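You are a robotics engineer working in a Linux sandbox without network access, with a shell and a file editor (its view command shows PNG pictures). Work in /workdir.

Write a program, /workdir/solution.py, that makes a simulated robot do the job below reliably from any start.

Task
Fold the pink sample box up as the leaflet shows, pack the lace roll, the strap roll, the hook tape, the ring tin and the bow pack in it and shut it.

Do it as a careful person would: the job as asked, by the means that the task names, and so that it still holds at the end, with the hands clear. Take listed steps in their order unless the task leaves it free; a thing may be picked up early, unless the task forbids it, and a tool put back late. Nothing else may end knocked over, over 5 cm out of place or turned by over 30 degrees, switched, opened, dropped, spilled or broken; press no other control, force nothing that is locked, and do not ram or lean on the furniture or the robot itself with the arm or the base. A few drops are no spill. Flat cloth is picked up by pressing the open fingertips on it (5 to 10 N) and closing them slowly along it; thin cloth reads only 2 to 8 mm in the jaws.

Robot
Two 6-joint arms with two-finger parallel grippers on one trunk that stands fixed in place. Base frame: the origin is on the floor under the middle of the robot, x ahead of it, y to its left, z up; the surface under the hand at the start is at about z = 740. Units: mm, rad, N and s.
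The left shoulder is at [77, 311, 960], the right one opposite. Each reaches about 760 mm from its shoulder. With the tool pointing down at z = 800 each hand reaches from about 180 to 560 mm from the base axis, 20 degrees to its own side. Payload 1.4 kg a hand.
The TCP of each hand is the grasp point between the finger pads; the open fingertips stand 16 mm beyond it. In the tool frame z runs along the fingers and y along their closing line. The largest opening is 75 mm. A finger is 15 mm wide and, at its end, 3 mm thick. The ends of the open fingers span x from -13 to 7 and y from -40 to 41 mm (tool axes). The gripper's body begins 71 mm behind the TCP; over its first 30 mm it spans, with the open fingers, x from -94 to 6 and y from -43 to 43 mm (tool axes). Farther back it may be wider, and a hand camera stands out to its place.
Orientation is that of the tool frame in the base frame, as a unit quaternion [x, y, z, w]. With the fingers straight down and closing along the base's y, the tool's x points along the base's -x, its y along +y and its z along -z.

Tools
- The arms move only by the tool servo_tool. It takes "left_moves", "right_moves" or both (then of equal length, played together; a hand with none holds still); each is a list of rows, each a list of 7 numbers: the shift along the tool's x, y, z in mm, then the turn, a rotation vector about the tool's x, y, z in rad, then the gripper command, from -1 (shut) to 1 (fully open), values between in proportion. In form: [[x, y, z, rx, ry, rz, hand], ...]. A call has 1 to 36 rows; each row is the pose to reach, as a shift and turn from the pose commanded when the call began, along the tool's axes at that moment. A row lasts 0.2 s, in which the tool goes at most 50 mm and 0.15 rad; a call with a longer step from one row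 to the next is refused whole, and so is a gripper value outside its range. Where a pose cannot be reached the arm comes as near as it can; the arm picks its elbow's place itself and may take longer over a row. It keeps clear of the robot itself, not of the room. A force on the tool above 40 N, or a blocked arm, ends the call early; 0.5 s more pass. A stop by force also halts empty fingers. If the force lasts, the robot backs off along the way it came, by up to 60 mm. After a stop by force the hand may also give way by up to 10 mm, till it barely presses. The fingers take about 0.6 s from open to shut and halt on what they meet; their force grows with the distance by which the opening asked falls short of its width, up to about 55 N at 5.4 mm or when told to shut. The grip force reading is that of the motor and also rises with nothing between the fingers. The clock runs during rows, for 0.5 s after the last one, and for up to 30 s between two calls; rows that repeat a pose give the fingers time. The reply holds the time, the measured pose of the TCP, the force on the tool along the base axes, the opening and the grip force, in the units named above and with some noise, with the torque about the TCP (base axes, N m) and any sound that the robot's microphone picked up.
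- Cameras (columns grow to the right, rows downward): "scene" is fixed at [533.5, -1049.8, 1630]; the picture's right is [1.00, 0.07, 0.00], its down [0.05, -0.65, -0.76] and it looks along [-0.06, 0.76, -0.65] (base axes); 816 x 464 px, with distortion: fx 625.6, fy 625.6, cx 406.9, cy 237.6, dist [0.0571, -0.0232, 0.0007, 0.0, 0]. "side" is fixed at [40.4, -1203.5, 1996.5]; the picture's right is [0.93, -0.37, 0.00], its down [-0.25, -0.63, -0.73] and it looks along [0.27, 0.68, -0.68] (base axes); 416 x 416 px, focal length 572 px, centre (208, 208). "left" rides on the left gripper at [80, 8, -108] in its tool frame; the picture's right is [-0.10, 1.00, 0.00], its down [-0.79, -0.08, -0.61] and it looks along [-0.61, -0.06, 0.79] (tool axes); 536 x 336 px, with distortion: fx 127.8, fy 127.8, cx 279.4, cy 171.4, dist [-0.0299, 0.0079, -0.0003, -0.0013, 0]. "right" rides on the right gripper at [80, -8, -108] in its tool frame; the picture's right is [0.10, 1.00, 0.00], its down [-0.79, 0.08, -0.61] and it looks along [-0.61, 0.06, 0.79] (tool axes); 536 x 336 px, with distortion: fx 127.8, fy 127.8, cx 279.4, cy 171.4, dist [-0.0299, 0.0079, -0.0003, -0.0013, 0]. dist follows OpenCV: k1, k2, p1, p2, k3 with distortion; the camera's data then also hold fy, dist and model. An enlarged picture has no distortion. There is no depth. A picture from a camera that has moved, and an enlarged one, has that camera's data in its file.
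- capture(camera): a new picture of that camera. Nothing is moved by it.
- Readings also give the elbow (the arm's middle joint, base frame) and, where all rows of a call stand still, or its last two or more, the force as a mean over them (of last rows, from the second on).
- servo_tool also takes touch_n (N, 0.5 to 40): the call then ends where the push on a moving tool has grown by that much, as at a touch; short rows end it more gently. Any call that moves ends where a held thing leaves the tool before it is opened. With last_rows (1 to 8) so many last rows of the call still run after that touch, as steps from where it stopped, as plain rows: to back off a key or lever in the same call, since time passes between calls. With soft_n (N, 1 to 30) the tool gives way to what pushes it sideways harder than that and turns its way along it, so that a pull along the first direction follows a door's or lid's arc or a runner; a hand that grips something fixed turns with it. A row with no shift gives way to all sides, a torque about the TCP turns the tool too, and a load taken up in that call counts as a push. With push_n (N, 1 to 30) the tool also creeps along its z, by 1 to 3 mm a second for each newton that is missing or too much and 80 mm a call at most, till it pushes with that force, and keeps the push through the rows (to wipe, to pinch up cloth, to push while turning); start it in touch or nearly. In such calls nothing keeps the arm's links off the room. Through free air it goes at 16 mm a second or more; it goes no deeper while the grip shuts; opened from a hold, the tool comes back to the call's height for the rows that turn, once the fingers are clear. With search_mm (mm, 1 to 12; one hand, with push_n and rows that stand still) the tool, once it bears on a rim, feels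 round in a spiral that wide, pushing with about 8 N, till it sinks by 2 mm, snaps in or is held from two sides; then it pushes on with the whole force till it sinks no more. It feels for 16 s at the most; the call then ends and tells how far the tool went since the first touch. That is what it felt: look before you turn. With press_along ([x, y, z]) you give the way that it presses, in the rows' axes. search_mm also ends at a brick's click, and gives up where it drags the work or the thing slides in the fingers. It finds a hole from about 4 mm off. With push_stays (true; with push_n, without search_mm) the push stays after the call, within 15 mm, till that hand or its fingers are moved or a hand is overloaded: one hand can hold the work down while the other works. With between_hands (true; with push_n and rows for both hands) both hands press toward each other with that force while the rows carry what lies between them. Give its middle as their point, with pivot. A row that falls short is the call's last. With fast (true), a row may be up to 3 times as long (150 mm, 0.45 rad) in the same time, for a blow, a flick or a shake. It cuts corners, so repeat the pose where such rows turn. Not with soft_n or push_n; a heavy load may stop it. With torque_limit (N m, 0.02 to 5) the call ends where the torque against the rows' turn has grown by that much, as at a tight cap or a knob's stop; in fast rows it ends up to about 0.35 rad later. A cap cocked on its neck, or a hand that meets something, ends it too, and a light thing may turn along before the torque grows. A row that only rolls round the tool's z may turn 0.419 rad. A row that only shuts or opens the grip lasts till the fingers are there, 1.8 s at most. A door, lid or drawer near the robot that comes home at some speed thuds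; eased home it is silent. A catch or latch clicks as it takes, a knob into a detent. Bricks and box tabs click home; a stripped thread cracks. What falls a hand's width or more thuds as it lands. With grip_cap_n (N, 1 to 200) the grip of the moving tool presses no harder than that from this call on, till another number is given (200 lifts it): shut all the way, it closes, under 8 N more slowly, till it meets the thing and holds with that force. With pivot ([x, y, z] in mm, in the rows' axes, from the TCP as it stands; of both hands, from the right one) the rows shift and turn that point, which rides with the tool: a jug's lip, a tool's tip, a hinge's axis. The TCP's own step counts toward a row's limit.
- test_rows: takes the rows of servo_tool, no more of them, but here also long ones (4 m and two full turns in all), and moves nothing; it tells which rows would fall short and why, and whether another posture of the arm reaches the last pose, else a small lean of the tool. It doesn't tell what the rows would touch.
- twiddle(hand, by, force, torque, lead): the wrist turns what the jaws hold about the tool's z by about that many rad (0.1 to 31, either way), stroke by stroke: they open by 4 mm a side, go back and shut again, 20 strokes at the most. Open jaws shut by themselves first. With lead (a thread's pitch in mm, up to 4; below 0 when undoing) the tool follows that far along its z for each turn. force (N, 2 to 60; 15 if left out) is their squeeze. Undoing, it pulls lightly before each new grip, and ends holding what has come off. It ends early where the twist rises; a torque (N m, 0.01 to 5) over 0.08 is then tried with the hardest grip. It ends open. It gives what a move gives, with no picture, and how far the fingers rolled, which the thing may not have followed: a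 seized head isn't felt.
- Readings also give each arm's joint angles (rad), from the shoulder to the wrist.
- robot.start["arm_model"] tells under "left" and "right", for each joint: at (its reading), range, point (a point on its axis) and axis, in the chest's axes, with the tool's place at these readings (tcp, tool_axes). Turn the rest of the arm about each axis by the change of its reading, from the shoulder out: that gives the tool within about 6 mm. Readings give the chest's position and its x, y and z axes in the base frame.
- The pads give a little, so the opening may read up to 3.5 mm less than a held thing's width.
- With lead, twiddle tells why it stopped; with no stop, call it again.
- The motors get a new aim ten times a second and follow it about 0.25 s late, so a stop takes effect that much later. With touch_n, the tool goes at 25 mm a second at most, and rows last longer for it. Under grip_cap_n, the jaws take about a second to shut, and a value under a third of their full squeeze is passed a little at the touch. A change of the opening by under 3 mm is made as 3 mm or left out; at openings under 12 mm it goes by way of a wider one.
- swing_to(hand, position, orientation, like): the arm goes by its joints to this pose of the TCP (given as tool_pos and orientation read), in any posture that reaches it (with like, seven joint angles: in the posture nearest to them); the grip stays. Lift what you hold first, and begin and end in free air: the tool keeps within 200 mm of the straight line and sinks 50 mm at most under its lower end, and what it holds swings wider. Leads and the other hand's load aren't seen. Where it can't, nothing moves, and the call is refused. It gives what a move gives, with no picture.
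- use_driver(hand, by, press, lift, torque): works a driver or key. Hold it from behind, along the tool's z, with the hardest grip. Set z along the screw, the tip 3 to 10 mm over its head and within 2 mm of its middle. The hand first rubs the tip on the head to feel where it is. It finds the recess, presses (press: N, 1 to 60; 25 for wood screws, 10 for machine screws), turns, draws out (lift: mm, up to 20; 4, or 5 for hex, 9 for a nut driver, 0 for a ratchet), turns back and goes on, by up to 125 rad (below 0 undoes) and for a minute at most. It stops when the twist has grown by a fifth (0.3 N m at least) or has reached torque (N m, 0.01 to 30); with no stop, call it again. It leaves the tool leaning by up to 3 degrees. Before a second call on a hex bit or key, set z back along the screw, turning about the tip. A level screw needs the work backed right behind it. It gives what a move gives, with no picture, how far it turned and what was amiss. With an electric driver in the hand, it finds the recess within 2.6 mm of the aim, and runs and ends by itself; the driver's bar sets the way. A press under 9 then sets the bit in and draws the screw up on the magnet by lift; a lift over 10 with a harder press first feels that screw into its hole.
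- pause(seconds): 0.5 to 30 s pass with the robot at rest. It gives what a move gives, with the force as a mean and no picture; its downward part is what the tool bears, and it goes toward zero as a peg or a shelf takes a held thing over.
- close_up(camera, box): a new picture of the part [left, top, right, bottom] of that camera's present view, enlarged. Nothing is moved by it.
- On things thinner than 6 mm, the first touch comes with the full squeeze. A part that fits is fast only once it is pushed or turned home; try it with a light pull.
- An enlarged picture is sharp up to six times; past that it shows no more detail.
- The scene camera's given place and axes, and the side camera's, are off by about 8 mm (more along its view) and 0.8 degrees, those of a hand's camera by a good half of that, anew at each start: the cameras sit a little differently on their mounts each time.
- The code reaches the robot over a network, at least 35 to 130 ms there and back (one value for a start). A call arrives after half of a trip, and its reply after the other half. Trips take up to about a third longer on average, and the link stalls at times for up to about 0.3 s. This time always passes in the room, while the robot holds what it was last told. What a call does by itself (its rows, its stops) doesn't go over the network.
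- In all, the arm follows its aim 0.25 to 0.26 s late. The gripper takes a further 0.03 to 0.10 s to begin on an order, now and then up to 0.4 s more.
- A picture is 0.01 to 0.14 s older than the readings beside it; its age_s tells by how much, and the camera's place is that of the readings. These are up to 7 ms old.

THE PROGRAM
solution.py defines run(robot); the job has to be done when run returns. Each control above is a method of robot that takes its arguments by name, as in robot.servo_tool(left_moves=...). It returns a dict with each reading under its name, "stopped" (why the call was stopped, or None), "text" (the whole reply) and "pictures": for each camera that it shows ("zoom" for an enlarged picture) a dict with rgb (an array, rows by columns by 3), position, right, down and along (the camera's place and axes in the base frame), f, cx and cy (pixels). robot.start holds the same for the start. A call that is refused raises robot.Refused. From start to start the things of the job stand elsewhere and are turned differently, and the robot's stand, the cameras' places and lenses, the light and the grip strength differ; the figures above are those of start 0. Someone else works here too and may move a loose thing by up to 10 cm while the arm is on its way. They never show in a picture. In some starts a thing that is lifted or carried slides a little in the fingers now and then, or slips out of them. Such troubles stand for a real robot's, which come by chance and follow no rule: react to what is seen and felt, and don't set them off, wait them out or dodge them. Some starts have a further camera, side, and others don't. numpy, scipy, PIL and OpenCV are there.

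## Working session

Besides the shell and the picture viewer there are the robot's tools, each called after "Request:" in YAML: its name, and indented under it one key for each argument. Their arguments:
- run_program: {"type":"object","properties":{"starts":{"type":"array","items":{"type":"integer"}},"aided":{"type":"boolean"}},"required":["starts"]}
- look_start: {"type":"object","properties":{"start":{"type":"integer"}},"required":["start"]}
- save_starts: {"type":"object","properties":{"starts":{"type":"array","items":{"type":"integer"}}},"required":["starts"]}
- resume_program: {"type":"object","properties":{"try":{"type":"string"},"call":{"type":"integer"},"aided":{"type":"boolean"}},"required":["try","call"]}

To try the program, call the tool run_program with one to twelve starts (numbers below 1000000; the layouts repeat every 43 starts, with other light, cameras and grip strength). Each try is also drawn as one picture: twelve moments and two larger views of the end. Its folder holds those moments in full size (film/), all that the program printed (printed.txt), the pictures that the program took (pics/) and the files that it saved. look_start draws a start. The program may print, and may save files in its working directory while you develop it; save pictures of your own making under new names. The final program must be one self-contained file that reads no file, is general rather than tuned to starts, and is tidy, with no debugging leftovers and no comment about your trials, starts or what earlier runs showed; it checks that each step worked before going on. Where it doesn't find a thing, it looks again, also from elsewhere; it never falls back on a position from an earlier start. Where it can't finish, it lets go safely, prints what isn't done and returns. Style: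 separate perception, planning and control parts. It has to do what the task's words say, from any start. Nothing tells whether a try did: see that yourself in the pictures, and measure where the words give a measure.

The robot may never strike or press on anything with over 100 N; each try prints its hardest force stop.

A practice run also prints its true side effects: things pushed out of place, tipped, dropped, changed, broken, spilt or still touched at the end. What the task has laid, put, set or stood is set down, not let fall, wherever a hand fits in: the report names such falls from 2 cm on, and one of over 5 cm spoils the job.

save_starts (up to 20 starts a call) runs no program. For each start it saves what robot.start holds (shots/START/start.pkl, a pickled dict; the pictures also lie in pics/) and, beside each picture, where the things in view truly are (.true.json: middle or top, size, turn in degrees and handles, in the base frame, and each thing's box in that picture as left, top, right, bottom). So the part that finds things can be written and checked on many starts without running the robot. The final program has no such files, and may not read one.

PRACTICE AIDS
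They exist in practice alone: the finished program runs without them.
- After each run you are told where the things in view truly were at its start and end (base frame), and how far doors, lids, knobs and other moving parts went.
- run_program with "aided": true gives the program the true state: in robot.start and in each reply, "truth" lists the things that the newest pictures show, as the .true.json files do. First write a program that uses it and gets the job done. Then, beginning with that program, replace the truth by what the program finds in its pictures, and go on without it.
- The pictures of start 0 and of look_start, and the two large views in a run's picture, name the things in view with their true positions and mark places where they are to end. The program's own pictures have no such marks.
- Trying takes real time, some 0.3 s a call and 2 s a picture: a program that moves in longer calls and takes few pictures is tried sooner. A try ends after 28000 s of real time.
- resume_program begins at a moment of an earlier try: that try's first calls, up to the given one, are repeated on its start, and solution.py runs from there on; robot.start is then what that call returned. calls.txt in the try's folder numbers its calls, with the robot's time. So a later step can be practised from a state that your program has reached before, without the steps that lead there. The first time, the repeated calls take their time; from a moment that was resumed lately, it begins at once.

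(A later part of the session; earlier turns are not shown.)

```bash
cd /workdir; sed -n 175,262p src/f_job.py; grep -n "class RollOver" -A42 src/e_plan.py
```

```text
    def pair(self, moves, holds, what):
        """A move for one hand and a hold for the other that keep clear of each other."""
        planner, carton = self.planner, self.carton
        holds = sorted(((h.dislike + planner.cost(h.arm, h.stages(carton)), i, h) for i, h in enumerate(holds)))
        moves = sorted(((m.dislike + planner.cost(m.arm, m.stages(carton), limit=Planner.UNFIT), i, m) for i, m in enumerate(moves)))
        holds = [(c, h, np.vstack([planner.envelope(h.arm, s.aim) for s in h.stages(carton)])) for c, _, h in holds if c < 4]
        best = (Planner.UNFIT, None, None)
        for cost, _, move in moves[:60]:
            if not holds or cost + holds[0][0] > best[0]:
                break
            swept = np.vstack([planner.envelope(move.arm, s.aim) for s in move.stages(carton)])
            for more, hold, balls in holds:
                if cost + more < best[0]:
                    total = cost + more + arms_flaw(swept, balls)
                    if total < best[0]:
                        best = total, move, hold
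        if best[1] is None:
            raise Trouble("no clear postures for the " + what)
        for m in best[1:]:
            print("plan", what, round(best[0], 1), m.arm.side, {k: v for k, v in vars(getattr(m, 'grip', m)).items() if k in ("side", "lean", "along", "spot", "turn", "tilt", "first", "name")}, getattr(m, "follow", ""))
        return best

    def fold_ear(self, name, dwell=3):
        rig = self.rig
        plans = []
        for arm in rig.arms:
            try:
                plans.append(self.pair(Roll.options(arm, name, self.carton.folds[name]), Hold.options(rig.other(arm), [(x, y) for x in (-40, 40) for y in (-150, -110, -40, 40, 160, 240) if y > -80 or self.carton.folds['front wall'] < 10], 12), name))
            except Trouble:
                pass
        _, roll, hold = min(plans, key=lambda plan: plan[0])
        arm = roll.arm
        self.park(arm)
        self.hold_down(hold)
        carton = self.eyes.look()
        self.travel(arm, roll.aim(carton, roll.first, 45, ask=40))
        rig.settle(arm, 1.5)
        rig.move({arm: [roll.aim(carton, roll.first)]}, step=15, hold=1)
        rig.grip(arm, 0, hold=3, grip_cap_n=20)
        self.eyes.look("grip", arm)
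        rig.move({arm: [roll.aim(carton, angle) for angle in np.linspace(roll.first, roll.last, 8)]}, step=10, hold=2)
        self.eyes.look("in", arm)
        rig.wait(dwell)
        rig.move({arm: [roll.aim(carton, angle) for angle in (135, 115, 100, 90)]}, step=12)
        rig.grip(arm, 20, hold=2)
        self.rise(arm)
        self.let_up(hold)
        self.rise(hold.arm)
        self.eyes.look("done", arm)

    def lock_front(self):
        rig = self.rig
        arm = self.nearer_arm(-Y)
        spots = [(x, y) for x in (-20, 0, 20) for y in (20, 35)]
        _, roll, hold = self.pair(RollOver.options(arm), Hold.options(rig.other(arm), spots, 20, (-25, 0, 25)), "front wall")
        self.park(arm)
        self.hold_down(hold)
        carton = self.eyes.look()
        self.travel(arm, shifted_aim(roll.aim(carton, roll.LIFT[0]), Z * 8))
        rig.settle(arm)
        for part in (roll.LIFT[:5], roll.LIFT[5:]):
            rig.move({arm: [roll.aim(carton, step) for step in part]}, step=8)
            self.eyes.look("lift", arm, "side", 130)
        rig.move({arm: [roll.aim(carton, roll.ROLL[0])]}, step=8)
        self.eyes.look("roll", arm, "side", 130)
        self.let_up(hold)
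        self.park(hold.arm)
        self.eyes.look("roll", arm, half=130)
        for step in roll.ROLL[1:]:
            rig.move({arm: [roll.aim(carton, step)]}, step=8)
            self.eyes.look("roll", arm, half=130)
        clicks = rig.clicks
        for cap in (25, 40, 200):
            if arm.width > 14:
                rig.move({arm: [roll.aim(carton, (12, 10, 0, 15, 0, 1), ask=0)]}, step=8, hold=4, grip_cap_n=cap)
                self.eyes.look("shut", arm, half=130)
        if arm.width > 14:
            raise Trouble("the inner wall would not go home")
        self.seat_tabs(roll, carton, clicks)

    def seat_tabs(self, roll, carton, clicks):
        """Stroke the double wall downward in a light grip until its tabs click, then press on its top."""
        rig, arm = self.rig, roll.arm
        for attempt in range(4):
            rig.move({arm: [roll.aim(carton, (8, 12, 0, 10, 0, 0), ask=28)] * 2 + [roll.aim(carton, (17, 32, 0, 28, 0, 0))]}, step=15, hold=1)
            rig.grip(arm, 0, hold=4, grip_cap_n=10 + 2 * attempt)
            rig.move({arm: [roll.aim(carton, (8, 12, 0, 10, 0, 22), ask=0)]}, step=8, hold=3)
            self.eyes.look("drag", arm, half=130)
234:class RollOver:
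235-    """The leading fingertip lifts the front strip by its edge, stands the wall up and rolls the rest in."""
236-
237-    # inset from the crease, height, tilt, opening, push inward, push down, wall's fold, fold of the two top creases
238-    LIFT = [(-108, 4, -25, 0, 0, 0, 0, 25), (-95, 3, -25, 0, 0, 0, 0, 25), (-81, 3, -25, 0, 3, 0, 0, 28),
239-            (-76, 13, -25, 0, 4, -1.5, 4, 36), (-68, 24, -25, 0, 4, -2, 10, 40), (-48, 46, -25, 0, 4.5, -1.5, 30, 45),
240-            (-33, 57, -25, 0, 4.5, 0, 45, 45), (-18, 63, -25, 0, 4.5, 1, 60, 45), (0, 65, -25, 0, 5, 2.5, 75, 45),
241-            (18, 62, -24, 0, 5, 4, 90, 52)]
242-    ROLL = [(24, 58, -20, 44, 1.5, 7, 90, 66), (25, 47, -18, 44, 1, 10, 90, 95), (23, 41, -12, 28, 0, 10, 90, 112),
243-            (21, 27, -5, 25, 0, 9, 90, 140), (20, 12, 0, 23, 0, 5, 90, 160), (20, 8, 0, 23, 0, 3, 90, 160)]
244-
245-    def __init__(self, arm, side, lean, along):
246-        self.arm, self.grip = arm, Straddle(arm, "front wall", side, lean, along, 22)
247-        self.dislike = self.grip.dislike + abs(along) / 100
248-
249-    def aim(self, carton, step, ask=None):
250-        inset, height, tilt, width, inward, down = step[:6]
251-        aim = self.grip.stand(carton, tilt, inset, height - CARD, width, ask=width if ask is None else ask)
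252-        aim.force = inward * carton.place[:3, 1] - down * Z
253-        return aim
254-
255-    def stages(self, carton, steps=None):
256-        touch = ("front wall", "wall top", "inner wall", "left front ear", "right front ear")
257-        return [Stage(self.aim(carton, step), carton.folded({"front wall": step[6], "wall top": step[7] / 2, "inner wall": step[7] / 2}), touch)
258-                for step in steps or self.LIFT[2::3] + self.LIFT[-1:]]
259-
260-    @staticmethod
261-    def options(arm):
262-        return [RollOver(arm, side, lean, along) for side in (1, -1) for lean in range(-24, 25, 8) for along in (-20, 0, 20)]
263-
264-
265-class Roll:
266-    """An ear taken from above between the fingers and turned about its crease."""
267-
268-    def __init__(self, arm, name, side, lean, first):
269-        self.arm, self.name, self.side, self.lean, self.first = arm, name, side, lean, first
270-        self.last = 154 if "back" in name else 143
271-        self.dislike = abs(lean) / 50 + (first % 30) / 40
272-
273-    def aim(self, carton, angle, height=0, ask=None):
274-        panel = PANELS[self.name]
275-        T = carton.folded({self.name: angle, panel.parent: 88 if angle > 30 else 94}).frames()[self.name]
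276-        up = X * np.sign(panel.edge[0])
```

```bash
cd /workdir; ls; wc -l n/*; ls w; ls runs | tail -8; for i in $(seq 0 19); do echo "-- $i: $(tail -2 w/mocks/$i.txt | cut -c1-200 | tr '\n' '|')"; done
```

```text
n
pics
runs
shots
solution.py
src
start0
w
   121 n/a_geom.py
   269 n/b_model.py
   609 n/c_see.py
   174 n/d_control.py
   368 n/e_moves.py
   273 n/e_plan.py
   372 n/f_skills.py
   253 n/g_job.py
  2439 total
a.png
base.py
blank.png
build.sh
cal0.pkl
cam.py
cam0.py
col.py
draw.py
e1.py
e10.py
e11.py
e12.py
e2.py
e3.py
e4.py
e5.py
e6.py
e7.py
e8.py
e9.py
ed.py
fit0.py
leaf.png
lg.py
m.png
m2.png
maps.py
maps2.py
mk.py
mock.py
mock16.txt
mock8.txt
mocks
mont.py
n_before_job
o1.py
o2.py
o3.py
o4.py
o5.py
o6.py
ov.py
practice.py
prim.py
ref.npy
rooms.json
rp.py
sol_058.py
src_054
t1.py
t2.py
t3.py
t4.py
t5.py
t6.py
t7.py
t8.py
t9.py
tc.py
v.py
verbose.py
x1.py
x2.py
x3.py
y1.py
y2.py
057_start8
058_start8
059_start8
060_start8
061_start0
061_start3
061_start5
061_start8
-- 0:   File "sol", line 2414, in pack|Trouble: it does not get into the box|
-- 1: 596/1135s >> shut_lid LidPush(r name=back wall side=-1 lean=16 along=-25) Tuck(l name=front wall side=1 lean=-8 along=-30) cost 2.3|cpu 49.60563611984253 calls 629 looks 68|
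-- 2:   File "sol", line 2347, in perform|Trouble: it does not stay as it should|
-- 3:   File "sol", line 2414, in pack|Trouble: it does not get into the box|
-- 4:   File "sol", line 2414, in pack|Trouble: it does not get into the box|
-- 5: shutting the lid: the left arm does not reach so far; trying again|cpu 47.790096282958984 calls 638 looks 69|
-- 6:   File "sol", line 2347, in perform|Trouble: it does not stay as it should|
-- 7:   File "sol", line 2414, in pack|Trouble: it does not get into the box|
-- 8: 559/1072s >> shut_lid LidPush(l name=back wall side=1 lean=24 along=25) Tuck(r name=front wall side=-1 lean=-8 along=30) cost 2.3|cpu 52.73996353149414 calls 589 looks 66|
-- 9:   File "sol", line 2414, in pack|Trouble: it does not get into the box|
-- 10:   File "sol", line 2414, in pack|Trouble: it does not get into the box|
-- 11: 586/1119s >> shut_lid LidPush(r name=back wall side=-1 lean=16 along=-25) Tuck(l name=front wall side=1 lean=-8 along=-30) cost 2.3|cpu 28.021254777908325 calls 619 looks 70|
-- 12:   File "sol", line 2414, in pack|Trouble: it does not get into the box|
-- 13:   File "sol", line 2414, in pack|Trouble: it does not get into the box|
-- 14: 563/1075s >> shut_lid LidPush(l name=back wall side=1 lean=24 along=25) Tuck(r name=front wall side=-1 lean=-8 along=30) cost 2.3|cpu 113.73434948921204 calls 593 looks 70|
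-- 15: 551/1049s >> shut_lid LidPush(r name=back wall side=-1 lean=24 along=-25) Tuck(l name=front wall side=1 lean=-8 along=-30) cost 2.3|cpu 87.10341548919678 calls 585 looks 68|
-- 16:   File "sol", line 2414, in pack|Trouble: it does not get into the box|
-- 17: 555/1075s >> shut_lid LidPush(r name=back wall side=-1 lean=24 along=-25) Tuck(l name=front wall side=1 lean=-8 along=-30) cost 2.3|cpu 46.405261754989624 calls 585 looks 68|
-- 18:   File "sol", line 2414, in pack|Trouble: it does not get into the box|
-- 19:   File "sol", line 2414, in pack|Trouble: it does not get into the box|
```

```bash
cd /workdir; cat n/b_model.py
```

```text
# ---------------------------------------------------------------------------
# Models: arm, hand, carton, the things to pack, and the room
# ---------------------------------------------------------------------------

JOINTS = [0, 1, 3, 4, 5, 6]                                  # the six that move, of the seven read
STIFFNESS = np.array([80, 80, 80, 10, 10, 10.0])             # N m per rad
BACKLASH = np.array([2, 5.5, 3, 3, 3.5, 2]) * 1e-3
LINK_FLEX = np.radians([0, 0.05, 0.15, 0.7, 1.1, 0])         # rad per N m that the readings miss
LINK_MASSES = np.triu(np.tile([1.5, 1.0, 0.45, 0.4, 0.7], (6, 1)), -1)      # what each joint bears, kg
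TIP = np.array([0, 0, 16.0])


class Kinematics:
    """One arm's chain. The methods take single values or stacks of them."""

    def __init__(self, start, side):
        model, chest = start["arm_model"][side], np.array(start["chest position"])
        self.at = np.array(model["at"])[JOINTS]
        self.range = np.array(model["range"])[JOINTS]
        self.points = np.array(model["point"])[JOINTS] + chest
        self.axes = unit(np.array(model["axis"])[JOINTS])
        self.spins = np.array([about(a, p, np.pi / 2) - about(a, p, -np.pi / 2) for a, p in zip(self.axes, self.points)]) / 2
        self.tool = pose(Rotation.from_matrix(np.array(model["tool_axes"]).T).as_matrix(), np.array(model["tcp"]) + chest)
        T, p, a = self.chain(np.array([0, 0, 0, 0, np.pi / 2, 0]))
        forearm = p[3] - p[2]
        self.origin, self.shoulder = p[0], p[1] - p[0]
        self.links = length(p[2] - p[1]), np.hypot(forearm[0], forearm[2]), p[4][2] - p[3][2]
        self.crank = np.arctan2(forearm[0], forearm[2])
        self.range[2, 0] = np.arccos(0.97) - self.crank         # the elbow is never quite stretched
        self.wrist = apply(inverse(T), [p[3][0], p[3][1], p[4][2]])
        self.upright = T[:3, :3]
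        self.signs = np.sign([a[0][2], a[4][0], a[5][2]])

    def chain(self, q):
        """The tool's pose, and a point on and the direction of each joint's axis."""
        angle = (q - self.at)[..., None, None]
        links = np.eye(4) + np.sin(angle) * self.spins + (1 - np.cos(angle)) * (self.spins @ self.spins)
        for j in range(1, 6):
            links[..., j, :, :] = links[..., j - 1, :, :] @ links[..., j, :, :]
        return links[..., 5, :, :] @ self.tool, carry(links, self.points), carry(links, self.axes) - links[..., :3, 3]

    def forward(self, q):
        return self.chain(q)[0]

    def solve(self, T):
        """Joint angles for a tool pose, and their margin to the ends of travel (below 0: no reach)."""
        upper, fore, last = self.links
        wx, wy, wz = np.moveaxis(carry(T, self.wrist) - self.origin, -1, 0)
        yaw = np.arctan2(wy, wx)
        rx, ry, rz = np.moveaxis(T[..., :3, :3] @ self.upright.T, (-2, -1), (0, 1))
        ahead, aside = np.cos(yaw) * rx + np.sin(yaw) * ry, np.cos(yaw) * ry - np.sin(yaw) * rx
        pitch = np.arctan2(ahead[2], rz[2]) % (2 * np.pi)
        out = np.hypot(wx, wy) - self.shoulder[0] - last * np.sin(pitch)
        up = wz - self.shoulder[2] - last * np.cos(pitch)
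        c = (out ** 2 + up ** 2 - upper ** 2 - fore ** 2) / (2 * upper * fore)
        bend = np.arccos(np.clip(c, -1, 1))
        lift = np.arctan2(out, up) - np.arctan2(fore * np.sin(bend), upper + fore * np.cos(bend))
        elbow = bend - self.crank
        q = np.stack([yaw * self.signs[0], lift, elbow, pitch - lift - elbow,
                      np.pi / 2 + np.arcsin(np.clip(-aside[2], -1, 1)) * self.signs[1],
                      np.arctan2(aside[0], aside[1]) * self.signs[2]], -1)
        return q, np.minimum(self.margin(q), 4 * (0.97 - c))

    def margin(self, q):
        return np.minimum(q - self.range[:, 0], self.range[:, 1] - q).min(-1)

    def gravity(self, q):
        """Joint torques from the arm's own weight."""
        T, p, a = self.chain(q)
        centres = np.concatenate([(p[..., 1:3, :] + p[..., 2:4, :]) / 2, p[..., 3:5, :],
                                  carry(T, np.array([-44, 0, -100.0]))[..., None, :]], -2)
        levers = LINK_MASSES @ centres - LINK_MASSES.sum(1)[:, None] * p
        return -9.81e-3 * (a[..., 0] * levers[..., 1] - a[..., 1] * levers[..., 0])

    def balls(self, q, hand):
        """A hand's balls (x, y, z, radius), then those of the wrist and the links, in the base frame."""
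        T, p, _ = self.chain(q)
        wrist = carry(T, self.wrist)
        spine = np.concatenate([p[..., 1:4, :], wrist[..., None, :]], -2)
        centres = np.concatenate([carry(T[..., None, :, :], hand[..., :3]), LINK_BALLS[:, :4] @ spine], -2)
        radii = np.r_[hand.reshape(-1, *hand.shape[-2:])[0, :, 3], LINK_BALLS[:, 4]]
        return np.concatenate([centres, np.broadcast_to(radii[:, None], centres.shape[:-1] + (1,))], -1)


def both_sides(balls):
    return [(x, side * y, z, r) for x, y, z, r in balls for side in (1, -1)]


# Shares of shoulder, elbow, forearm's end and wrist in each ball's centre; its radius.
LINK_BALLS = np.array([(0, 0, 0, 1, 36), (0, 0, 0.5, 0.5, 40)] + [(0, t, 1 - t, 0, 42) for t in (0, 0.2, 0.4, 0.6, 0.8, 1)]
                      + [(t, 1 - t, 0, 0, 48) for t in (0.25, 0.5)])
FINGER_BALLS = np.array(both_sides([(x, 2, z, 2) for z in (14, 2, -12, -28, -46, -66) for x in (4, -5 - 0.74 * (14 - z))]
                                   + [(-20, 2, -46, 2), (1, 7, -28, 6), (0, 11, -46, 9)]))
HAND_CORE = [(-44, 0, -135, 34), (-44, 0, -178, 36), (84, 0, -108, 25), (50, 0, -135, 14), (15, 0, -138, 14)]
BODY_BALLS = np.array(both_sides([(-74, 23, -91, 20), (-44, 23, -91, 20), (-14, 23, -91, 20),
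                                  (-70, 44, -118, 20), (-18, 44, -118, 20)]) + HAND_CORE, float)
# The wider envelope by which the robot keeps its hands apart.
GUARD_BALLS = np.array(both_sides([(8, 52, -5, 22), (-20, 45, -50, 16), (-88, 74, -132, 22), (-55, 78, -130, 20),
                                   (-22, 84, -130, 20), (-95, 28, -82, 16), (-20, 30, -92, 18)]) + HAND_CORE, float)


def hand_balls(width):
    """The fingers, this far open, and the gripper's body as balls in the tool frame."""
    spread = np.r_[np.sign(FINGER_BALLS[:, 1]), np.zeros(len(BODY_BALLS))][:, None] * [0, 0.5, 0, 0]
    return np.vstack([FINGER_BALLS, BODY_BALLS]) + np.asarray(width, float)[..., None, None] * spread


CARD = 2.8
WALL = 47.0         # the height of a standing wall's top over the table


class Panel:
    """A convex piece of the blank, in the flat: its crease lies `at` from the base's middle, along `out`."""

    def __init__(self, parent, out, at, corners):
        self.parent, self.out = parent, np.array(out, float)
        self.crease = self.out * at + Z * CARD / 2
        self.axis = cross(self.out, Z)
        corners = np.array(corners, float)
        if cv2.contourArea(corners.astype(np.float32), True) < 0:
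            corners = corners[::-1]
        self.corners = corners
        sides = np.roll(corners, -1, 0) - corners
        self.normals = unit(np.c_[sides[:, 1], -sides[:, 0]])
        self.offsets = np.sum(self.normals * corners, 1)
        reach = corners @ self.out[:2] - at
        self.depth = reach.max()
        self.edge = np.r_[corners[reach > self.depth - 1].mean(0), CARD / 2]      # the middle of its outer edge


def make_panels():
    """The blank. Its x points to the right side wall and its y from the front strip to the lid."""
    def band(half, near, far, far_half=None):
        far_half = far_half or half
        return [(-half, near), (half, near), (far_half, far), (-far_half, far)]

    def mirrored(sign, corners):
        return [(sign * x, y) for x, y in corners]

    panels = {"base": Panel(None, Y, 0, band(101.5, -81.6, 81.6)),
              "front wall": Panel("base", -Y, 81.6, band(103.3, -81.6, -126.8)),
              "wall top": Panel("front wall", -Y, 126.8, band(98.8, -126.8, -133.3)),
              "inner wall": Panel("wall top", -Y, 133.3, band(98.8, -133.3, -176.5, 95.9)),
              "back wall": Panel("base", Y, 81.6, band(102.5, 81.6, 126.7)),
              "lid": Panel("back wall", Y, 126.7, band(98, 126.7, 279.6)),
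              "lid flap": Panel("lid", Y, 279.6, band(92.4, 279.6, 316.3, 80.6))}
    for name, s in (("right", 1), ("left", -1)):
        panels[name + " side"] = Panel("base", s * X, 101.5, mirrored(
            s, [(101.5, -78.5), (146.5, -78.5), (146.5, 78.5), (101.5, 78.5)]))
        panels[name + " front ear"] = Panel(name + " side", -Y, 78.3, mirrored(
            s, [(104.3, -78.5), (104.3, -137.1), (134.5, -137.1), (144.6, -116.9), (144.6, -78.5)]))
        panels[name + " back ear"] = Panel(name + " side", Y, 78.3, mirrored(
            s, [(104.3, 78.5), (144.6, 78.5), (144.6, 110.4), (134.6, 130.5), (104.3, 130.5)]))
        panels[name + " lid wing"] = Panel("lid", s * X, 97, mirrored(
            s, [(98, 132), (111, 138.1), (119.9, 148), (127.2, 159.6), (134.1, 173.4), (134.2, 258.5), (98, 272.8)]))
    return panels


PANELS = make_panels()
NAMES = list(PANELS)
# The panels' outlines as half planes (n, d), the same number for each.
OUTLINES = np.array([np.resize(np.c_[p.normals, p.offsets], (7, 3)) for p in PANELS.values()])


def outside(points):
    """How far points (..., panel, point, 2) lie outside their panels' outlines."""
    return np.max(OUTLINES[..., :2] @ np.swapaxes(points, -1, -2) - OUTLINES[..., 2:], -2)


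@functools.lru_cache(512)
def folded_frames(angles):
    frames = []
    for panel, angle in zip(PANELS.values(), angles):
        parent = np.eye(4) if panel.parent is None else frames[NAMES.index(panel.parent)]
        frames.append(parent @ about(panel.axis, panel.crease, angle * DEG))
    return np.array(frames)


class Carton:
    """Where the box lies and how far each crease is folded."""

    def __init__(self, place, folds=None):
        self.place = place
        self.folds = {name: 0.0 for name in PANELS}
        self.folds.update(folds or {})

    def folded(self, folds):
        return Carton(self.place, {**self.folds, **folds})

    def placed(self, place):
        return Carton(place, self.folds)

    def frames(self):
        """For each panel, the pose that takes its flat coordinates to the base frame."""
        return self.place @ folded_frames(tuple(self.folds.values()))

    def frame(self, name):
        return self.frames[NAMES.index(name)]

    def corners(self, name):
        corners = PANELS[name].corners
        return apply(self.frame(name), np.c_[corners, np.full(len(corners), CARD / 2)])


def card_gaps(frames, balls):
    """Distances (..., panel, ball) from balls to the panels."""
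    local = (balls[..., None, :, :3] - frames[..., None, :3, 3]) @ frames[..., :3, :3]
    return np.hypot(np.maximum(outside(local[..., :2]), 0), local[..., 2] - CARD / 2) - balls[..., None, :, 3] - CARD / 2


class Thing:
    """Something to pack: a drum or a block that stands on the table."""

    def __init__(self, name, size, is_round):
        self.name, self.size, self.is_round = name, np.array(size, float), is_round
        self.height = self.size[2]
        self.radius = self.size[0] / 2 if is_round else length(self.size[:2]) / 2
        self.place = None           # the middle of its underside
        self.seen = self.packed = False

    def corners(self, place=None):
        """Points whose convex hull it is."""
        turns = np.arange(0, 360, 15)
        outline = np.c_[cosd(turns), sind(turns)] if self.is_round else np.array([(1, 1), (-1, 1), (-1, -1), (1, -1)])
        points = [(*point, z) for z in (0, self.height) for point in outline * self.size[:2] / 2]
        return apply(self.place if place is None else place, points)

    def gaps(self, balls, place=None):
        local = np.abs(apply(inverse(self.place if place is None else place), balls[..., :3]) - Z * self.height / 2)
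        if self.is_round:
            beside = np.maximum(length(local[..., :2]) - self.radius, 0)
        else:
            beside = length(np.maximum(local[..., :2] - self.size[:2] / 2, 0))
        return np.hypot(beside, np.maximum(local[..., 2] - self.height / 2, 0)) - balls[..., 3]


class Room:
    """The table, the leaflet that leans on its stand at the back, and the things to pack."""

    LEAFLET_LEAN = 0.2

    def __init__(self):
        self.height = 740.0
        # Until they have been seen, the bounds of the free space are taken to be tight.
        self.near_edge, self.ends = 0.0, (0.0, 0.0)
        self.leaflet_foot, self.leaflet_span = 560.0, (-400.0, 400.0)
        self.things = [Thing("lace roll", (54, 54, 24), True), Thing("strap roll", (52, 52, 18), True),
                       Thing("hook tape", (48, 48, 28), True), Thing("ring tin", (47, 47, 20), True),
                       Thing("bow pack", (60, 40, 22), False)]

    @property
    def loose_things(self):
        return [thing for thing in self.things if not thing.packed]

    def leaflet_gaps(self, balls):
        before = self.leaflet_foot + self.LEAFLET_LEAN * (balls[..., 2] - self.height) - balls[..., 0]
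        beside = np.maximum(self.leaflet_span[0] - balls[..., 1], balls[..., 1] - self.leaflet_span[1])
        return np.maximum(before, beside) - balls[..., 3]

    def shelf_gaps(self, balls):
        """Past the table's ends there may be furniture."""
        return np.minimum(balls[..., 1] - self.ends[0] + 120, self.ends[1] + 20 - balls[..., 1]) - balls[..., 3]

    def thing_gaps(self, balls, spare=()):
        gaps = [thing.gaps(balls) for thing in self.things if thing.place is not None and thing not in spare]
        return np.min(gaps + [np.full(balls.shape[:-1], np.inf)], 0)
```

```bash
cd /workdir; cat n/f_skills.py
```

```text
# ---------------------------------------------------------------------------
# Control: the skills, each a planned move carried out under the eyes
# ---------------------------------------------------------------------------

def displacement(first, second):
    """How far the box's corners lie apart at two places."""
    return length(Carton(first).corners("base") - Carton(second).corners("base")).max()


class Skills:
    def __init__(self, rig, eyes, planner):
        self.rig, self.eyes, self.planner, self.room = rig, eyes, planner, eyes.room
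        self.squeeze = 15           # on a flat panel's edge: enough to lift it, too little to make the standing finger skid

    @property
    def carton(self):
        return self.eyes.carton or Carton(level(430, 60, self.room.height, 0))

    # -- getting about and looking --

    def rise(self, arm, height=85):
        self.rig.shift(arm, 12 * Z, step=18)
        self.rig.move({arm: [Aim(arm.pose_at(self.planner.raised(arm, arm.aim.tool, height)))]})

    def travel(self, arm, aim, load=None):
        """Up and across, to over an aim."""
        way, cost = self.planner.route(arm, aim.tool, self.carton, load)
        if cost > 3 * UNFIT:
            raise Trouble("no clear way for the %s arm" % arm.side)
        arm.bias[:] = 0
        if np.abs(way[0] - arm.q).max() > 0.03:
            self.rig.move({arm: [Aim(arm.pose_at(way[0]))]}, hold=2 * arm.adrift)
        if load is None:
            self.rig.anchor(arm)
        self.rig.move({arm: [Aim(arm.pose_at(q), aim.width) for q in way[1:]]}, step=38 if load is None else 28, swing=True, hold=1)

    def go(self, arm, tool):
        if length(arm.aim.tool[:3, 3] - tool[:3, 3]) > 20 or length(rotvec(arm.aim.tool[:3, :3].T @ tool[:3, :3])) > 0.1:
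            self.travel(arm, Aim(tool, 75))
            if length(arm.aim.tool[:3, 3] - tool[:3, 3]) > 20:
                self.rig.move({arm: [Aim(tool)]}, hold=1)

    def park(self, arm):
        self.go(arm, parking(arm))

    def look(self, arm, drift=3):
        """Bring the belief about the box up to date, from where the hand is."""
        eyes = self.eyes
        if not (eyes.track(eyes.shoot(arm, edge_points(self.carton)), drift) or eyes.track(eyes.shoot(arm), 3 * drift)):
            raise Trouble("the box is not as expected")
        return self.carton

    def approach(self, arm, aim_for, tolerance=1.5):
        """Go over a pose that is tied to the box, make sure that the box is still there, and go down to it."""
        before = self.carton
        self.travel(arm, aim_for(before))
        carton = self.look(arm)
        if displacement(before.place, carton.place) > 22:
            raise Trouble("the box has been moved")
        aim = aim_for(carton)
        self.rig.move({arm: [Aim(shifted(aim.tool, Z * (arm.aim.tool[2, 3] - aim.tool[2, 3]) * 0.9), aim.width), aim]}, step=25, hold=1)
        self.rig.settle(arm, tolerance)
        return carton

    def hold_down(self, hold):
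        self.park(self.rig.other(hold.arm))
        carton = self.approach(hold.arm, lambda carton: hold.aim(carton, 8), 2)
        self.rig.move({hold.arm: [hold.aim(carton), hold.aim(carton, 0, True)]}, step=10, hold=1)
        return carton

    def let_go(self):
        """Take both hands off the card."""
        for arm in self.rig.arms:
            for action in (lambda: self.rig.grip(arm, min(75, arm.width + 22), hold=2), lambda: self.rise(arm)):
                with contextlib.suppress(Trouble):
                    action()

    # -- folding with one hand --

    def lift_off(self, grip, stand, tilt):
        """Open the jaws over a standing finger, then take the hand up."""
        rig, arm = self.rig, grip.arm
        rig.move({arm: [stand(tilt, 75, ask=75)] * 3}, step=8)
        rig.move({arm: [stand(tilt, 75, 0), stand(tilt - 4, 75, 0, height=8), stand(0, 75, 0, height=32)]}, step=22, turn=0.1, hold=1)
        rig.anchor(arm)

    def stroke(self, grip, dip, squeeze, peak):
        """Pinch a panel's edge, tilt the hand about the standing finger and let the jaws close, up to this fold at most.

        Gives "skidded" if the standing finger gave way, "reached" if the fold got to the peak, else None.
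        """
        rig, arm, carton, press = self.rig, grip.arm, self.carton, grip.press
        rest, outcome = grip.rest(carton), None
        inset, tilt = grip.inset(rest), grip.TILT
        least = grip.opening(inset, peak)

        def stand(tilt, width, press=press, ask=None, height=0):
            return grip.stand(carton, tilt, inset, height, width, press, ask)

        rig.move({arm: [stand(-dip, 75, 0, 75, 6 + dip)]}, step=15, hold=1)
        rig.settle(arm)
        rig.move({arm: [stand(-dip, 75, 0), stand(-dip, 75)]}, step=10, hold=1)
        with contextlib.suppress(Slip):
            rig.move({arm: [stand(-dip, grip.span(rest, 0), ask=least - 1.5)]}, hold=4, grip_cap_n=squeeze * grip.effort)
            slack = arm.width - grip.span(rest, 0)
            if slack < -12 and rest < 25:
                tilt, outcome = 0, "skidded"
            else:
                rig.move({arm: [stand(t, max(least, grip.span(rest, t) + slack)) for t in np.linspace(0, tilt, 9)]}, step=12, turn=0.08)
                if rest > 14:
                    rig.move({arm: [stand(tilt, arm.width)]}, step=8, hold=5)
                outcome = "reached" if arm.width < least + 2 else None
        self.lift_off(grip, stand, tilt)
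        self.eyes.expect([{panel: (rest + more) / len(grip.panels) for panel in grip.panels} for more in (22, 0, 36, 50)], 8)
        self.look(arm, 6)
        return outcome

    def raise_panel(self, grip, enough, peak):
        """Bend a panel up from the table, stroke by stroke, until it stays at this angle."""
        arm, misses, dip = grip.arm, 0, 3
        self.park(self.rig.other(arm))
        start = self.approach(arm, lambda carton: grip.stand(carton, 0, grip.inset(grip.rest(carton)), 30, 75, ask=75), 3)
        while grip.rest(self.carton) < enough and misses < 3 and displacement(start.place, self.carton.place) < 30:
            before = grip.rest(self.carton)
            outcome = self.stroke(grip, dip if before < 8 else 2, self.squeeze, peak)
            gain = grip.rest(self.carton) - before
            if outcome == "skidded":
                dip, self.squeeze = 7 - dip, max(11, self.squeeze - 1.5)
            elif gain < 10 and before < 30:
                self.squeeze = min(19, self.squeeze + 1.5)
            elif outcome == "reached":
                peak += np.clip((enough + 3 - grip.rest(self.carton)) / 0.66, 0, 12)
            misses += gain < 4
        self.rise(arm)

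    def overfold(self, grip, wanted):
        """Press a standing panel so far over that it springs back to this angle."""
        rig, arm, tilt, peak = self.rig, grip.arm, grip.TILT, peak_for(wanted) + 12
        ears = [name for name in NAMES if PANELS[name].parent == grip.name]
        self.park(rig.other(arm))
        self.approach(arm, lambda carton: grip.stand(carton, 10, grip.inset(grip.rest(carton)), 45, 75, ask=75), 3)
        for _ in range(3):
            carton = self.carton
            inset = grip.inset(grip.rest(carton))

            def stand(tilt, width, press=grip.press, ask=None, height=0):
                return grip.stand(carton, tilt, inset, height, width, press, width if ask is None else ask)

            flush, tilts = grip.opening(inset, 90 + tilt), np.linspace(10, tilt, 7)
            rig.move({arm: [stand(10, 75, 0, height=6)]}, step=15, hold=1)
            rig.settle(arm)
            rig.move({arm: [stand(10, 75, 0), stand(10, 75)]}, step=10, hold=1)
            with contextlib.suppress(Slip):
                rig.move({arm: list(map(stand, tilts, np.linspace(70, flush, 7)))}, step=8, turn=0.06, grip_cap_n=30)
                widths = np.linspace(flush, grip.opening(inset, peak), 4)[1:]
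                rig.move({arm: [stand(tilt, width, ask=width - 2) for width in np.repeat(widths, 2)]}, step=8, hold=16)
            rig.move({arm: list(map(stand, tilts[::-1], np.linspace(32, 75, 7)))}, step=8, turn=0.08)
            self.lift_off(grip, stand, 10)
            self.eyes.expect([{grip.name: wanted - less, **dict.fromkeys(ears, -4)} for less in (0, 14)], [8] + [5] * len(ears))
            rest = grip.rest(self.look(arm, 6))
            if rest > wanted - 3:
                break
            peak += min(8, (wanted - rest) / 0.66)
        self.rise(arm)

    def clasp(self, arm, aim, squeeze):
        """Go down over a standing panel and take it between the fingers."""
        self.rig.move({arm: [aim]}, step=15, hold=1)
        self.rig.grip(arm, 0, hold=3, grip_cap_n=squeeze)
        if not 1 < arm.width < 16:
            raise Trouble("the fingers have missed the card")

    def bend_back(self, clasp):
        """Take some of the set out of a fold."""
        rig, arm, name = self.rig, clasp.arm, clasp.grip.name
        self.park(rig.other(arm))
        carton = self.approach(arm, lambda carton: clasp.aim(carton, 45, 30))
        rest, far = carton.folds[name], clasp.ends[-1].folds[name]
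        self.clasp(arm, clasp.aim(carton), 20)
        self.eyes.expect([{name: rest - less} for less in (10, 0, 22)], 8)
        rig.move({arm: [clasp.aim(carton.folded({name: angle})) for angle in np.linspace(rest, far, 6)]}, step=10, hold=3)
        rig.move({arm: [clasp.aim(carton.folded({name: far + 25}))]}, step=10)
        rig.grip(arm, 25, hold=2)
        rig.shift(arm, -40 * arm.aim.tool[:3, 2], step=20)
        self.rise(arm)
        self.look(arm, 6)

    # -- moving the box --

    def draw(self, clasp):
        """Draw the box along by a standing wall."""
        rig, arm = self.rig, clasp.arm
        self.park(rig.other(arm))
        carton = self.approach(arm, lambda carton: clasp.aim(carton, 45, 32))
        self.clasp(arm, clasp.aim(carton), 20)
        sweep = self.planner.sweep(carton, clasp.ends[-1].place)
        rig.move({arm: [clasp.aim(state) for state in sweep]}, step=12, turn=0.06, hold=2)
        self.eyes.believe(sweep[-1])
        rig.grip(arm, 28, hold=2)
        self.rise(arm)
        self.look(arm, 9)

    def drag(self, hold):
        """Drag the flat blank along under the fingertips."""
        arm, carton = hold.arm, self.hold_down(hold)
        aim = hold.aim(carton.placed(hold.places[-1]), 0, True)
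        aim.force = aim.force + 0.35 * hold.press * unit(hold.places[-1][:3, 3] - carton.place[:3, 3] + 1e-6)
        self.rig.move({arm: [aim]}, step=10, hold=2)
        self.rig.move({arm: [Aim(arm.true(), force=-Z * hold.press)]}, step=15, hold=1)
        self.eyes.believe(carton.placed(shifted(carton.place, (arm.true() - hold.aim(carton).tool)[:3, 3] * [1, 1, 0])))
        self.rise(arm)
        self.look(arm, 12)

    # -- folding with two hands --

    def fold_ear(self, roll, hold):
        rig, arm, side = self.rig, roll.arm, PANELS[roll.name].parent
        self.hold_down(hold)
        carton = self.approach(arm, lambda carton: roll.aim(carton, roll.first, 45, 40))
        self.clasp(arm, roll.aim(carton, roll.first), 20)
        self.eyes.expect([{roll.name: angle, side: carton.folds[side]} for angle in (85, 65, 45)], [8, 3])
        rig.move({arm: [roll.aim(carton, angle) for angle in np.linspace(roll.first, roll.last, 8)]}, step=10, hold=15)
        rig.move({arm: [roll.aim(carton, angle) for angle in (135, 115, 100, 90)]}, step=12)
        rig.grip(arm, 20, hold=2)
        self.rise(arm)
        self.rise(hold.arm)
        self.look(arm, 6)

    def lock_front(self, roll, hold):
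        """Stand the front wall up, roll its strip over the ears and seat its tabs in the base."""
        rig, arm, clicks = self.rig, roll.arm, self.rig.clicks
        self.hold_down(hold)
        carton = self.approach(arm, lambda carton: shifted_aim(roll.aim(carton, roll.LIFT[0]), 8 * Z), 0.8)
        ears = {name: 90 for name in roll.PANELS[3:]}
        self.eyes.expect([{**dict(zip(roll.PANELS, angles)), **ears} for angles in ((90, 90, 90), (50, 50, 50), (50, 25, 25))], 6)
        rig.move({arm: [roll.aim(carton, step) for step in roll.LIFT + roll.ROLL[:1]]}, step=8, hold=2)
        self.rise(hold.arm)
        self.park(hold.arm)
        for step in roll.ROLL[1:]:
            rig.move({arm: [roll.aim(carton, step)]}, step=8)
        for squeeze in (25, 40, 200):
            if arm.width > 14:
                rig.move({arm: [roll.aim(carton, (12, 10, 0, 15, 0, 1), 0)]}, step=8, hold=4, grip_cap_n=squeeze)
        if not 5 < arm.width < 14:
            raise Trouble("the inner wall has not gone home")
        for squeeze in (10, 12, 14, 16):
            rig.move({arm: [roll.aim(carton, (8, 12, 0, 10, 0, 0), 28)] * 2 + [roll.aim(carton, (17, 32, 0, 28, 0, 0))]}, step=15, hold=1)
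            rig.grip(arm, 0, hold=4, grip_cap_n=squeeze)
            rig.move({arm: [roll.aim(carton, (8, 12, 0, 10, 0, 22), 0)]}, step=8, hold=3)
            if rig.clicks >= clicks + 2:
                break
        rig.move({arm: [roll.aim(carton, (8, 8, 0, 10, 0, 0), 0), roll.aim(carton, (17, 8, 0, 28, 0, 0))]}, step=15, hold=1)
        rig.move({arm: [roll.aim(carton, (17, 75, 0, 28, 0, 0))]}, step=20, hold=1)
        carton = self.look(arm, 6)
        rig.move({arm: [roll.aim(carton, (3, 58, 0, 0, 0, 0))]}, step=15, hold=3, grip_cap_n=10)
        rig.settle(arm)
        rig.move({arm: [roll.aim(carton, (3, 48, 0, 0, 0, press)) for press in (0, 22)]}, step=8, hold=3)
        self.rise(arm)
        self.look(arm)

    def crease_lid(self, lift, hold):
        """Lift the lid by a wing, so far that it stays off the table."""
        rig, arm = self.rig, lift.arm
        self.hold_down(hold)
        carton = self.approach(arm, lambda carton: shifted_aim(lift.aim(carton, 0, 30), 45 * Z))
        self.clasp(arm, lift.aim(carton, 0), 10)
        self.eyes.expect([{"back wall": angle, "lid": angle / 6} for angle in (15, 6, 24)], [5, 3])
        rig.move({arm: [lift.aim(carton, angle) for angle in np.linspace(0, lift.TOP, 7)]}, step=18, hold=8)
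        rig.move({arm: [lift.aim(carton, angle) for angle in np.linspace(lift.TOP, 18, 5)]}, step=22)
        rig.grip(arm, 25, hold=2)
        rig.shift(arm, -35 * arm.aim.tool[:3, 2], step=20)
        self.rise(hold.arm)
        self.look(arm, 6)

    def lift_lid(self, push):
        """Push the lid up from where it rests, through the move's steps."""
        arm, steps = push.arm, push.from_rest(self.carton)
        carton = self.approach(arm, lambda carton: shifted_aim(push.aim(carton, steps[0]), 25 * carton.place[:3, 1]), 3)
        self.rig.move({arm: [push.aim(carton, step) for step in steps]}, step=14, hold=2)
        return carton

    def stand_lid(self, push, hold):
        """Push the back wall upright and let it sink back to where it rests."""
        rig, arm = self.rig, push.arm
        self.hold_down(hold)
        carton = self.lift_lid(push)
        self.eyes.expect([{"back wall": angle, "lid": angle / 6} for angle in (45, 33, 20, 57)], [6, 5])
        rig.wait(5)
        rig.move({arm: [push.aim(carton, step) for step in push.RAISE[:2:-1]]}, step=20)
        rig.shift(arm, 40 * carton.place[:3, 1], step=20)
        self.rise(hold.arm)
        self.look(hold.arm, 6)

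    def shut_lid(self, push, tuck):
        """One hand brings the lid over and down; the other holds the box, then tucks the flap in."""
        rig, arm, other = self.rig, push.arm, tuck.arm
        self.hold_down(tuck)
        carton = self.lift_lid(push)
        flap, inward = carton.folds["lid flap"], carton.place[:3, 1]
        self.eyes.expect([{"back wall": wall, "lid": lid, "lid flap": angle}
                          for wall, lid, angle in ((90, 90, 88), (90, 80, 88), (52, 52, flap), (52, 30, flap))], [4, 5, 6])
        rig.move({arm: [push.stance(carton, 58, 4, 2), push.stance(carton, 60, 11, 2)]}, step=6, hold=2)
        rig.move({other: [tuck.aim(carton), shifted_aim(tuck.aim(carton), 4 * Z - 30 * inward), tuck.push(carton, 69, flap, 0, 15)]},
                 step=15, hold=1)
        rig.settle(other)
        rig.move({arm: [push.stance(carton, 69, 11, 1.5)]}, step=6, turn=0.05, hold=2)
        for lid, angle, press in ((69, flap, 11), (69, 75, 12), (69, 90, 13), (69, 100, 14), (73, 100, 14), (78, 100, 14)):
            force = 0.08 * (angle - flap)
            rig.move({other: [tuck.push(carton, lid, angle, force)], arm: [push.stance(carton, lid, press, 1.5 + 0.2 * force)]},
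                     step=6, hold=2)
        rig.move({other: [tuck.push(carton, 78, 90), shifted_aim(tuck.push(carton, 76, 90), -25 * inward)],
                  arm: [push.stance(carton, 81, 22)] * 2}, step=12)
        for lid, press in ((96, 22), (91, 8), (91, 3), (91, 0)):
            rig.move({arm: [push.stance(carton, lid, press)]}, step=8, hold=4)
        self.rise(arm, 130)
        self.rise(other, 130)
        rig.wait(3)
        self.look(other, 6)

    # -- picking and placing --

    def refind(self, arm, thing, reach):
        """From over a thing: where it lies now."""
        score, place = self.eyes.spot(self.eyes.shoot(arm, thing.corners()), thing, reach)
        if score < 0.42:
            raise Trouble("the %s is not where it should be" % thing.name)
        thing.place, thing.seen = place, True

    def transfer(self, pick, put):
        """Pick a thing up and set it down elsewhere; a place in the box goes along with the box."""
        rig, arm, thing = self.rig, pick.arm, pick.thing
        self.park(rig.other(arm))
        self.travel(arm, pick.aim(ask=pick.width))
        rig.move({arm: [pick.aim(60)]}, hold=1)
        self.refind(arm, thing, 12)
        rig.move({arm: [pick.aim(32, place=thing.place)]}, step=20, hold=1)
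        rig.settle(arm, 1.2)
        rig.move({arm: [pick.aim(place=thing.place)]}, step=12, hold=1)
        rig.grip(arm, 0, hold=4, grip_cap_n=14)
        if abs(arm.width - pick.span + 1) > 5:
            raise Trouble("the fingers have missed the " + thing.name)
        held, origin, target = inverse(arm.aim.tool) @ thing.place, thing.place, put.place
        try:
            self.travel(arm, put.aim(), thing)
            thing.place, before = arm.aim.tool @ held, self.carton.place
            if lies_inside(self.carton, thing):
                target = self.look(arm).place @ inverse(before) @ target
                if displacement(before, self.carton.place) > 22:
                    raise Trouble("the box has been moved")
        except Trouble:
            if arm.width > pick.span - 8:
                thing.place = arm.aim.tool @ held
                self.travel(arm, pick.aim(place=origin), thing)
                self.set_down(pick, origin)
            raise
        self.set_down(put, target)

    def set_down(self, grasp, place):
        rig, arm, thing = self.rig, grasp.arm, grasp.thing
        height = arm.aim.tool[2, 3] - grasp.aim(place=place).tool[2, 3]
        rig.move({arm: [grasp.aim(height, place=place), grasp.aim(min(height, 34), place=place)]}, step=18, hold=1)
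        rig.settle(arm, 1.5)
        rig.move({arm: [grasp.aim(-1, place=place)]}, step=10, hold=2)
        if arm.width < grasp.span - 8:
            raise Trouble("the %s has slipped" % thing.name)
        rig.grip(arm, grasp.span + 9, hold=3)
        rig.move({arm: [grasp.aim(30, place=place), grasp.aim(70, place=place)]}, step=16, hold=1)
        rig.grip(arm, 75, hold=2)
        thing.place = place
        self.refind(arm, thing, 15)
```

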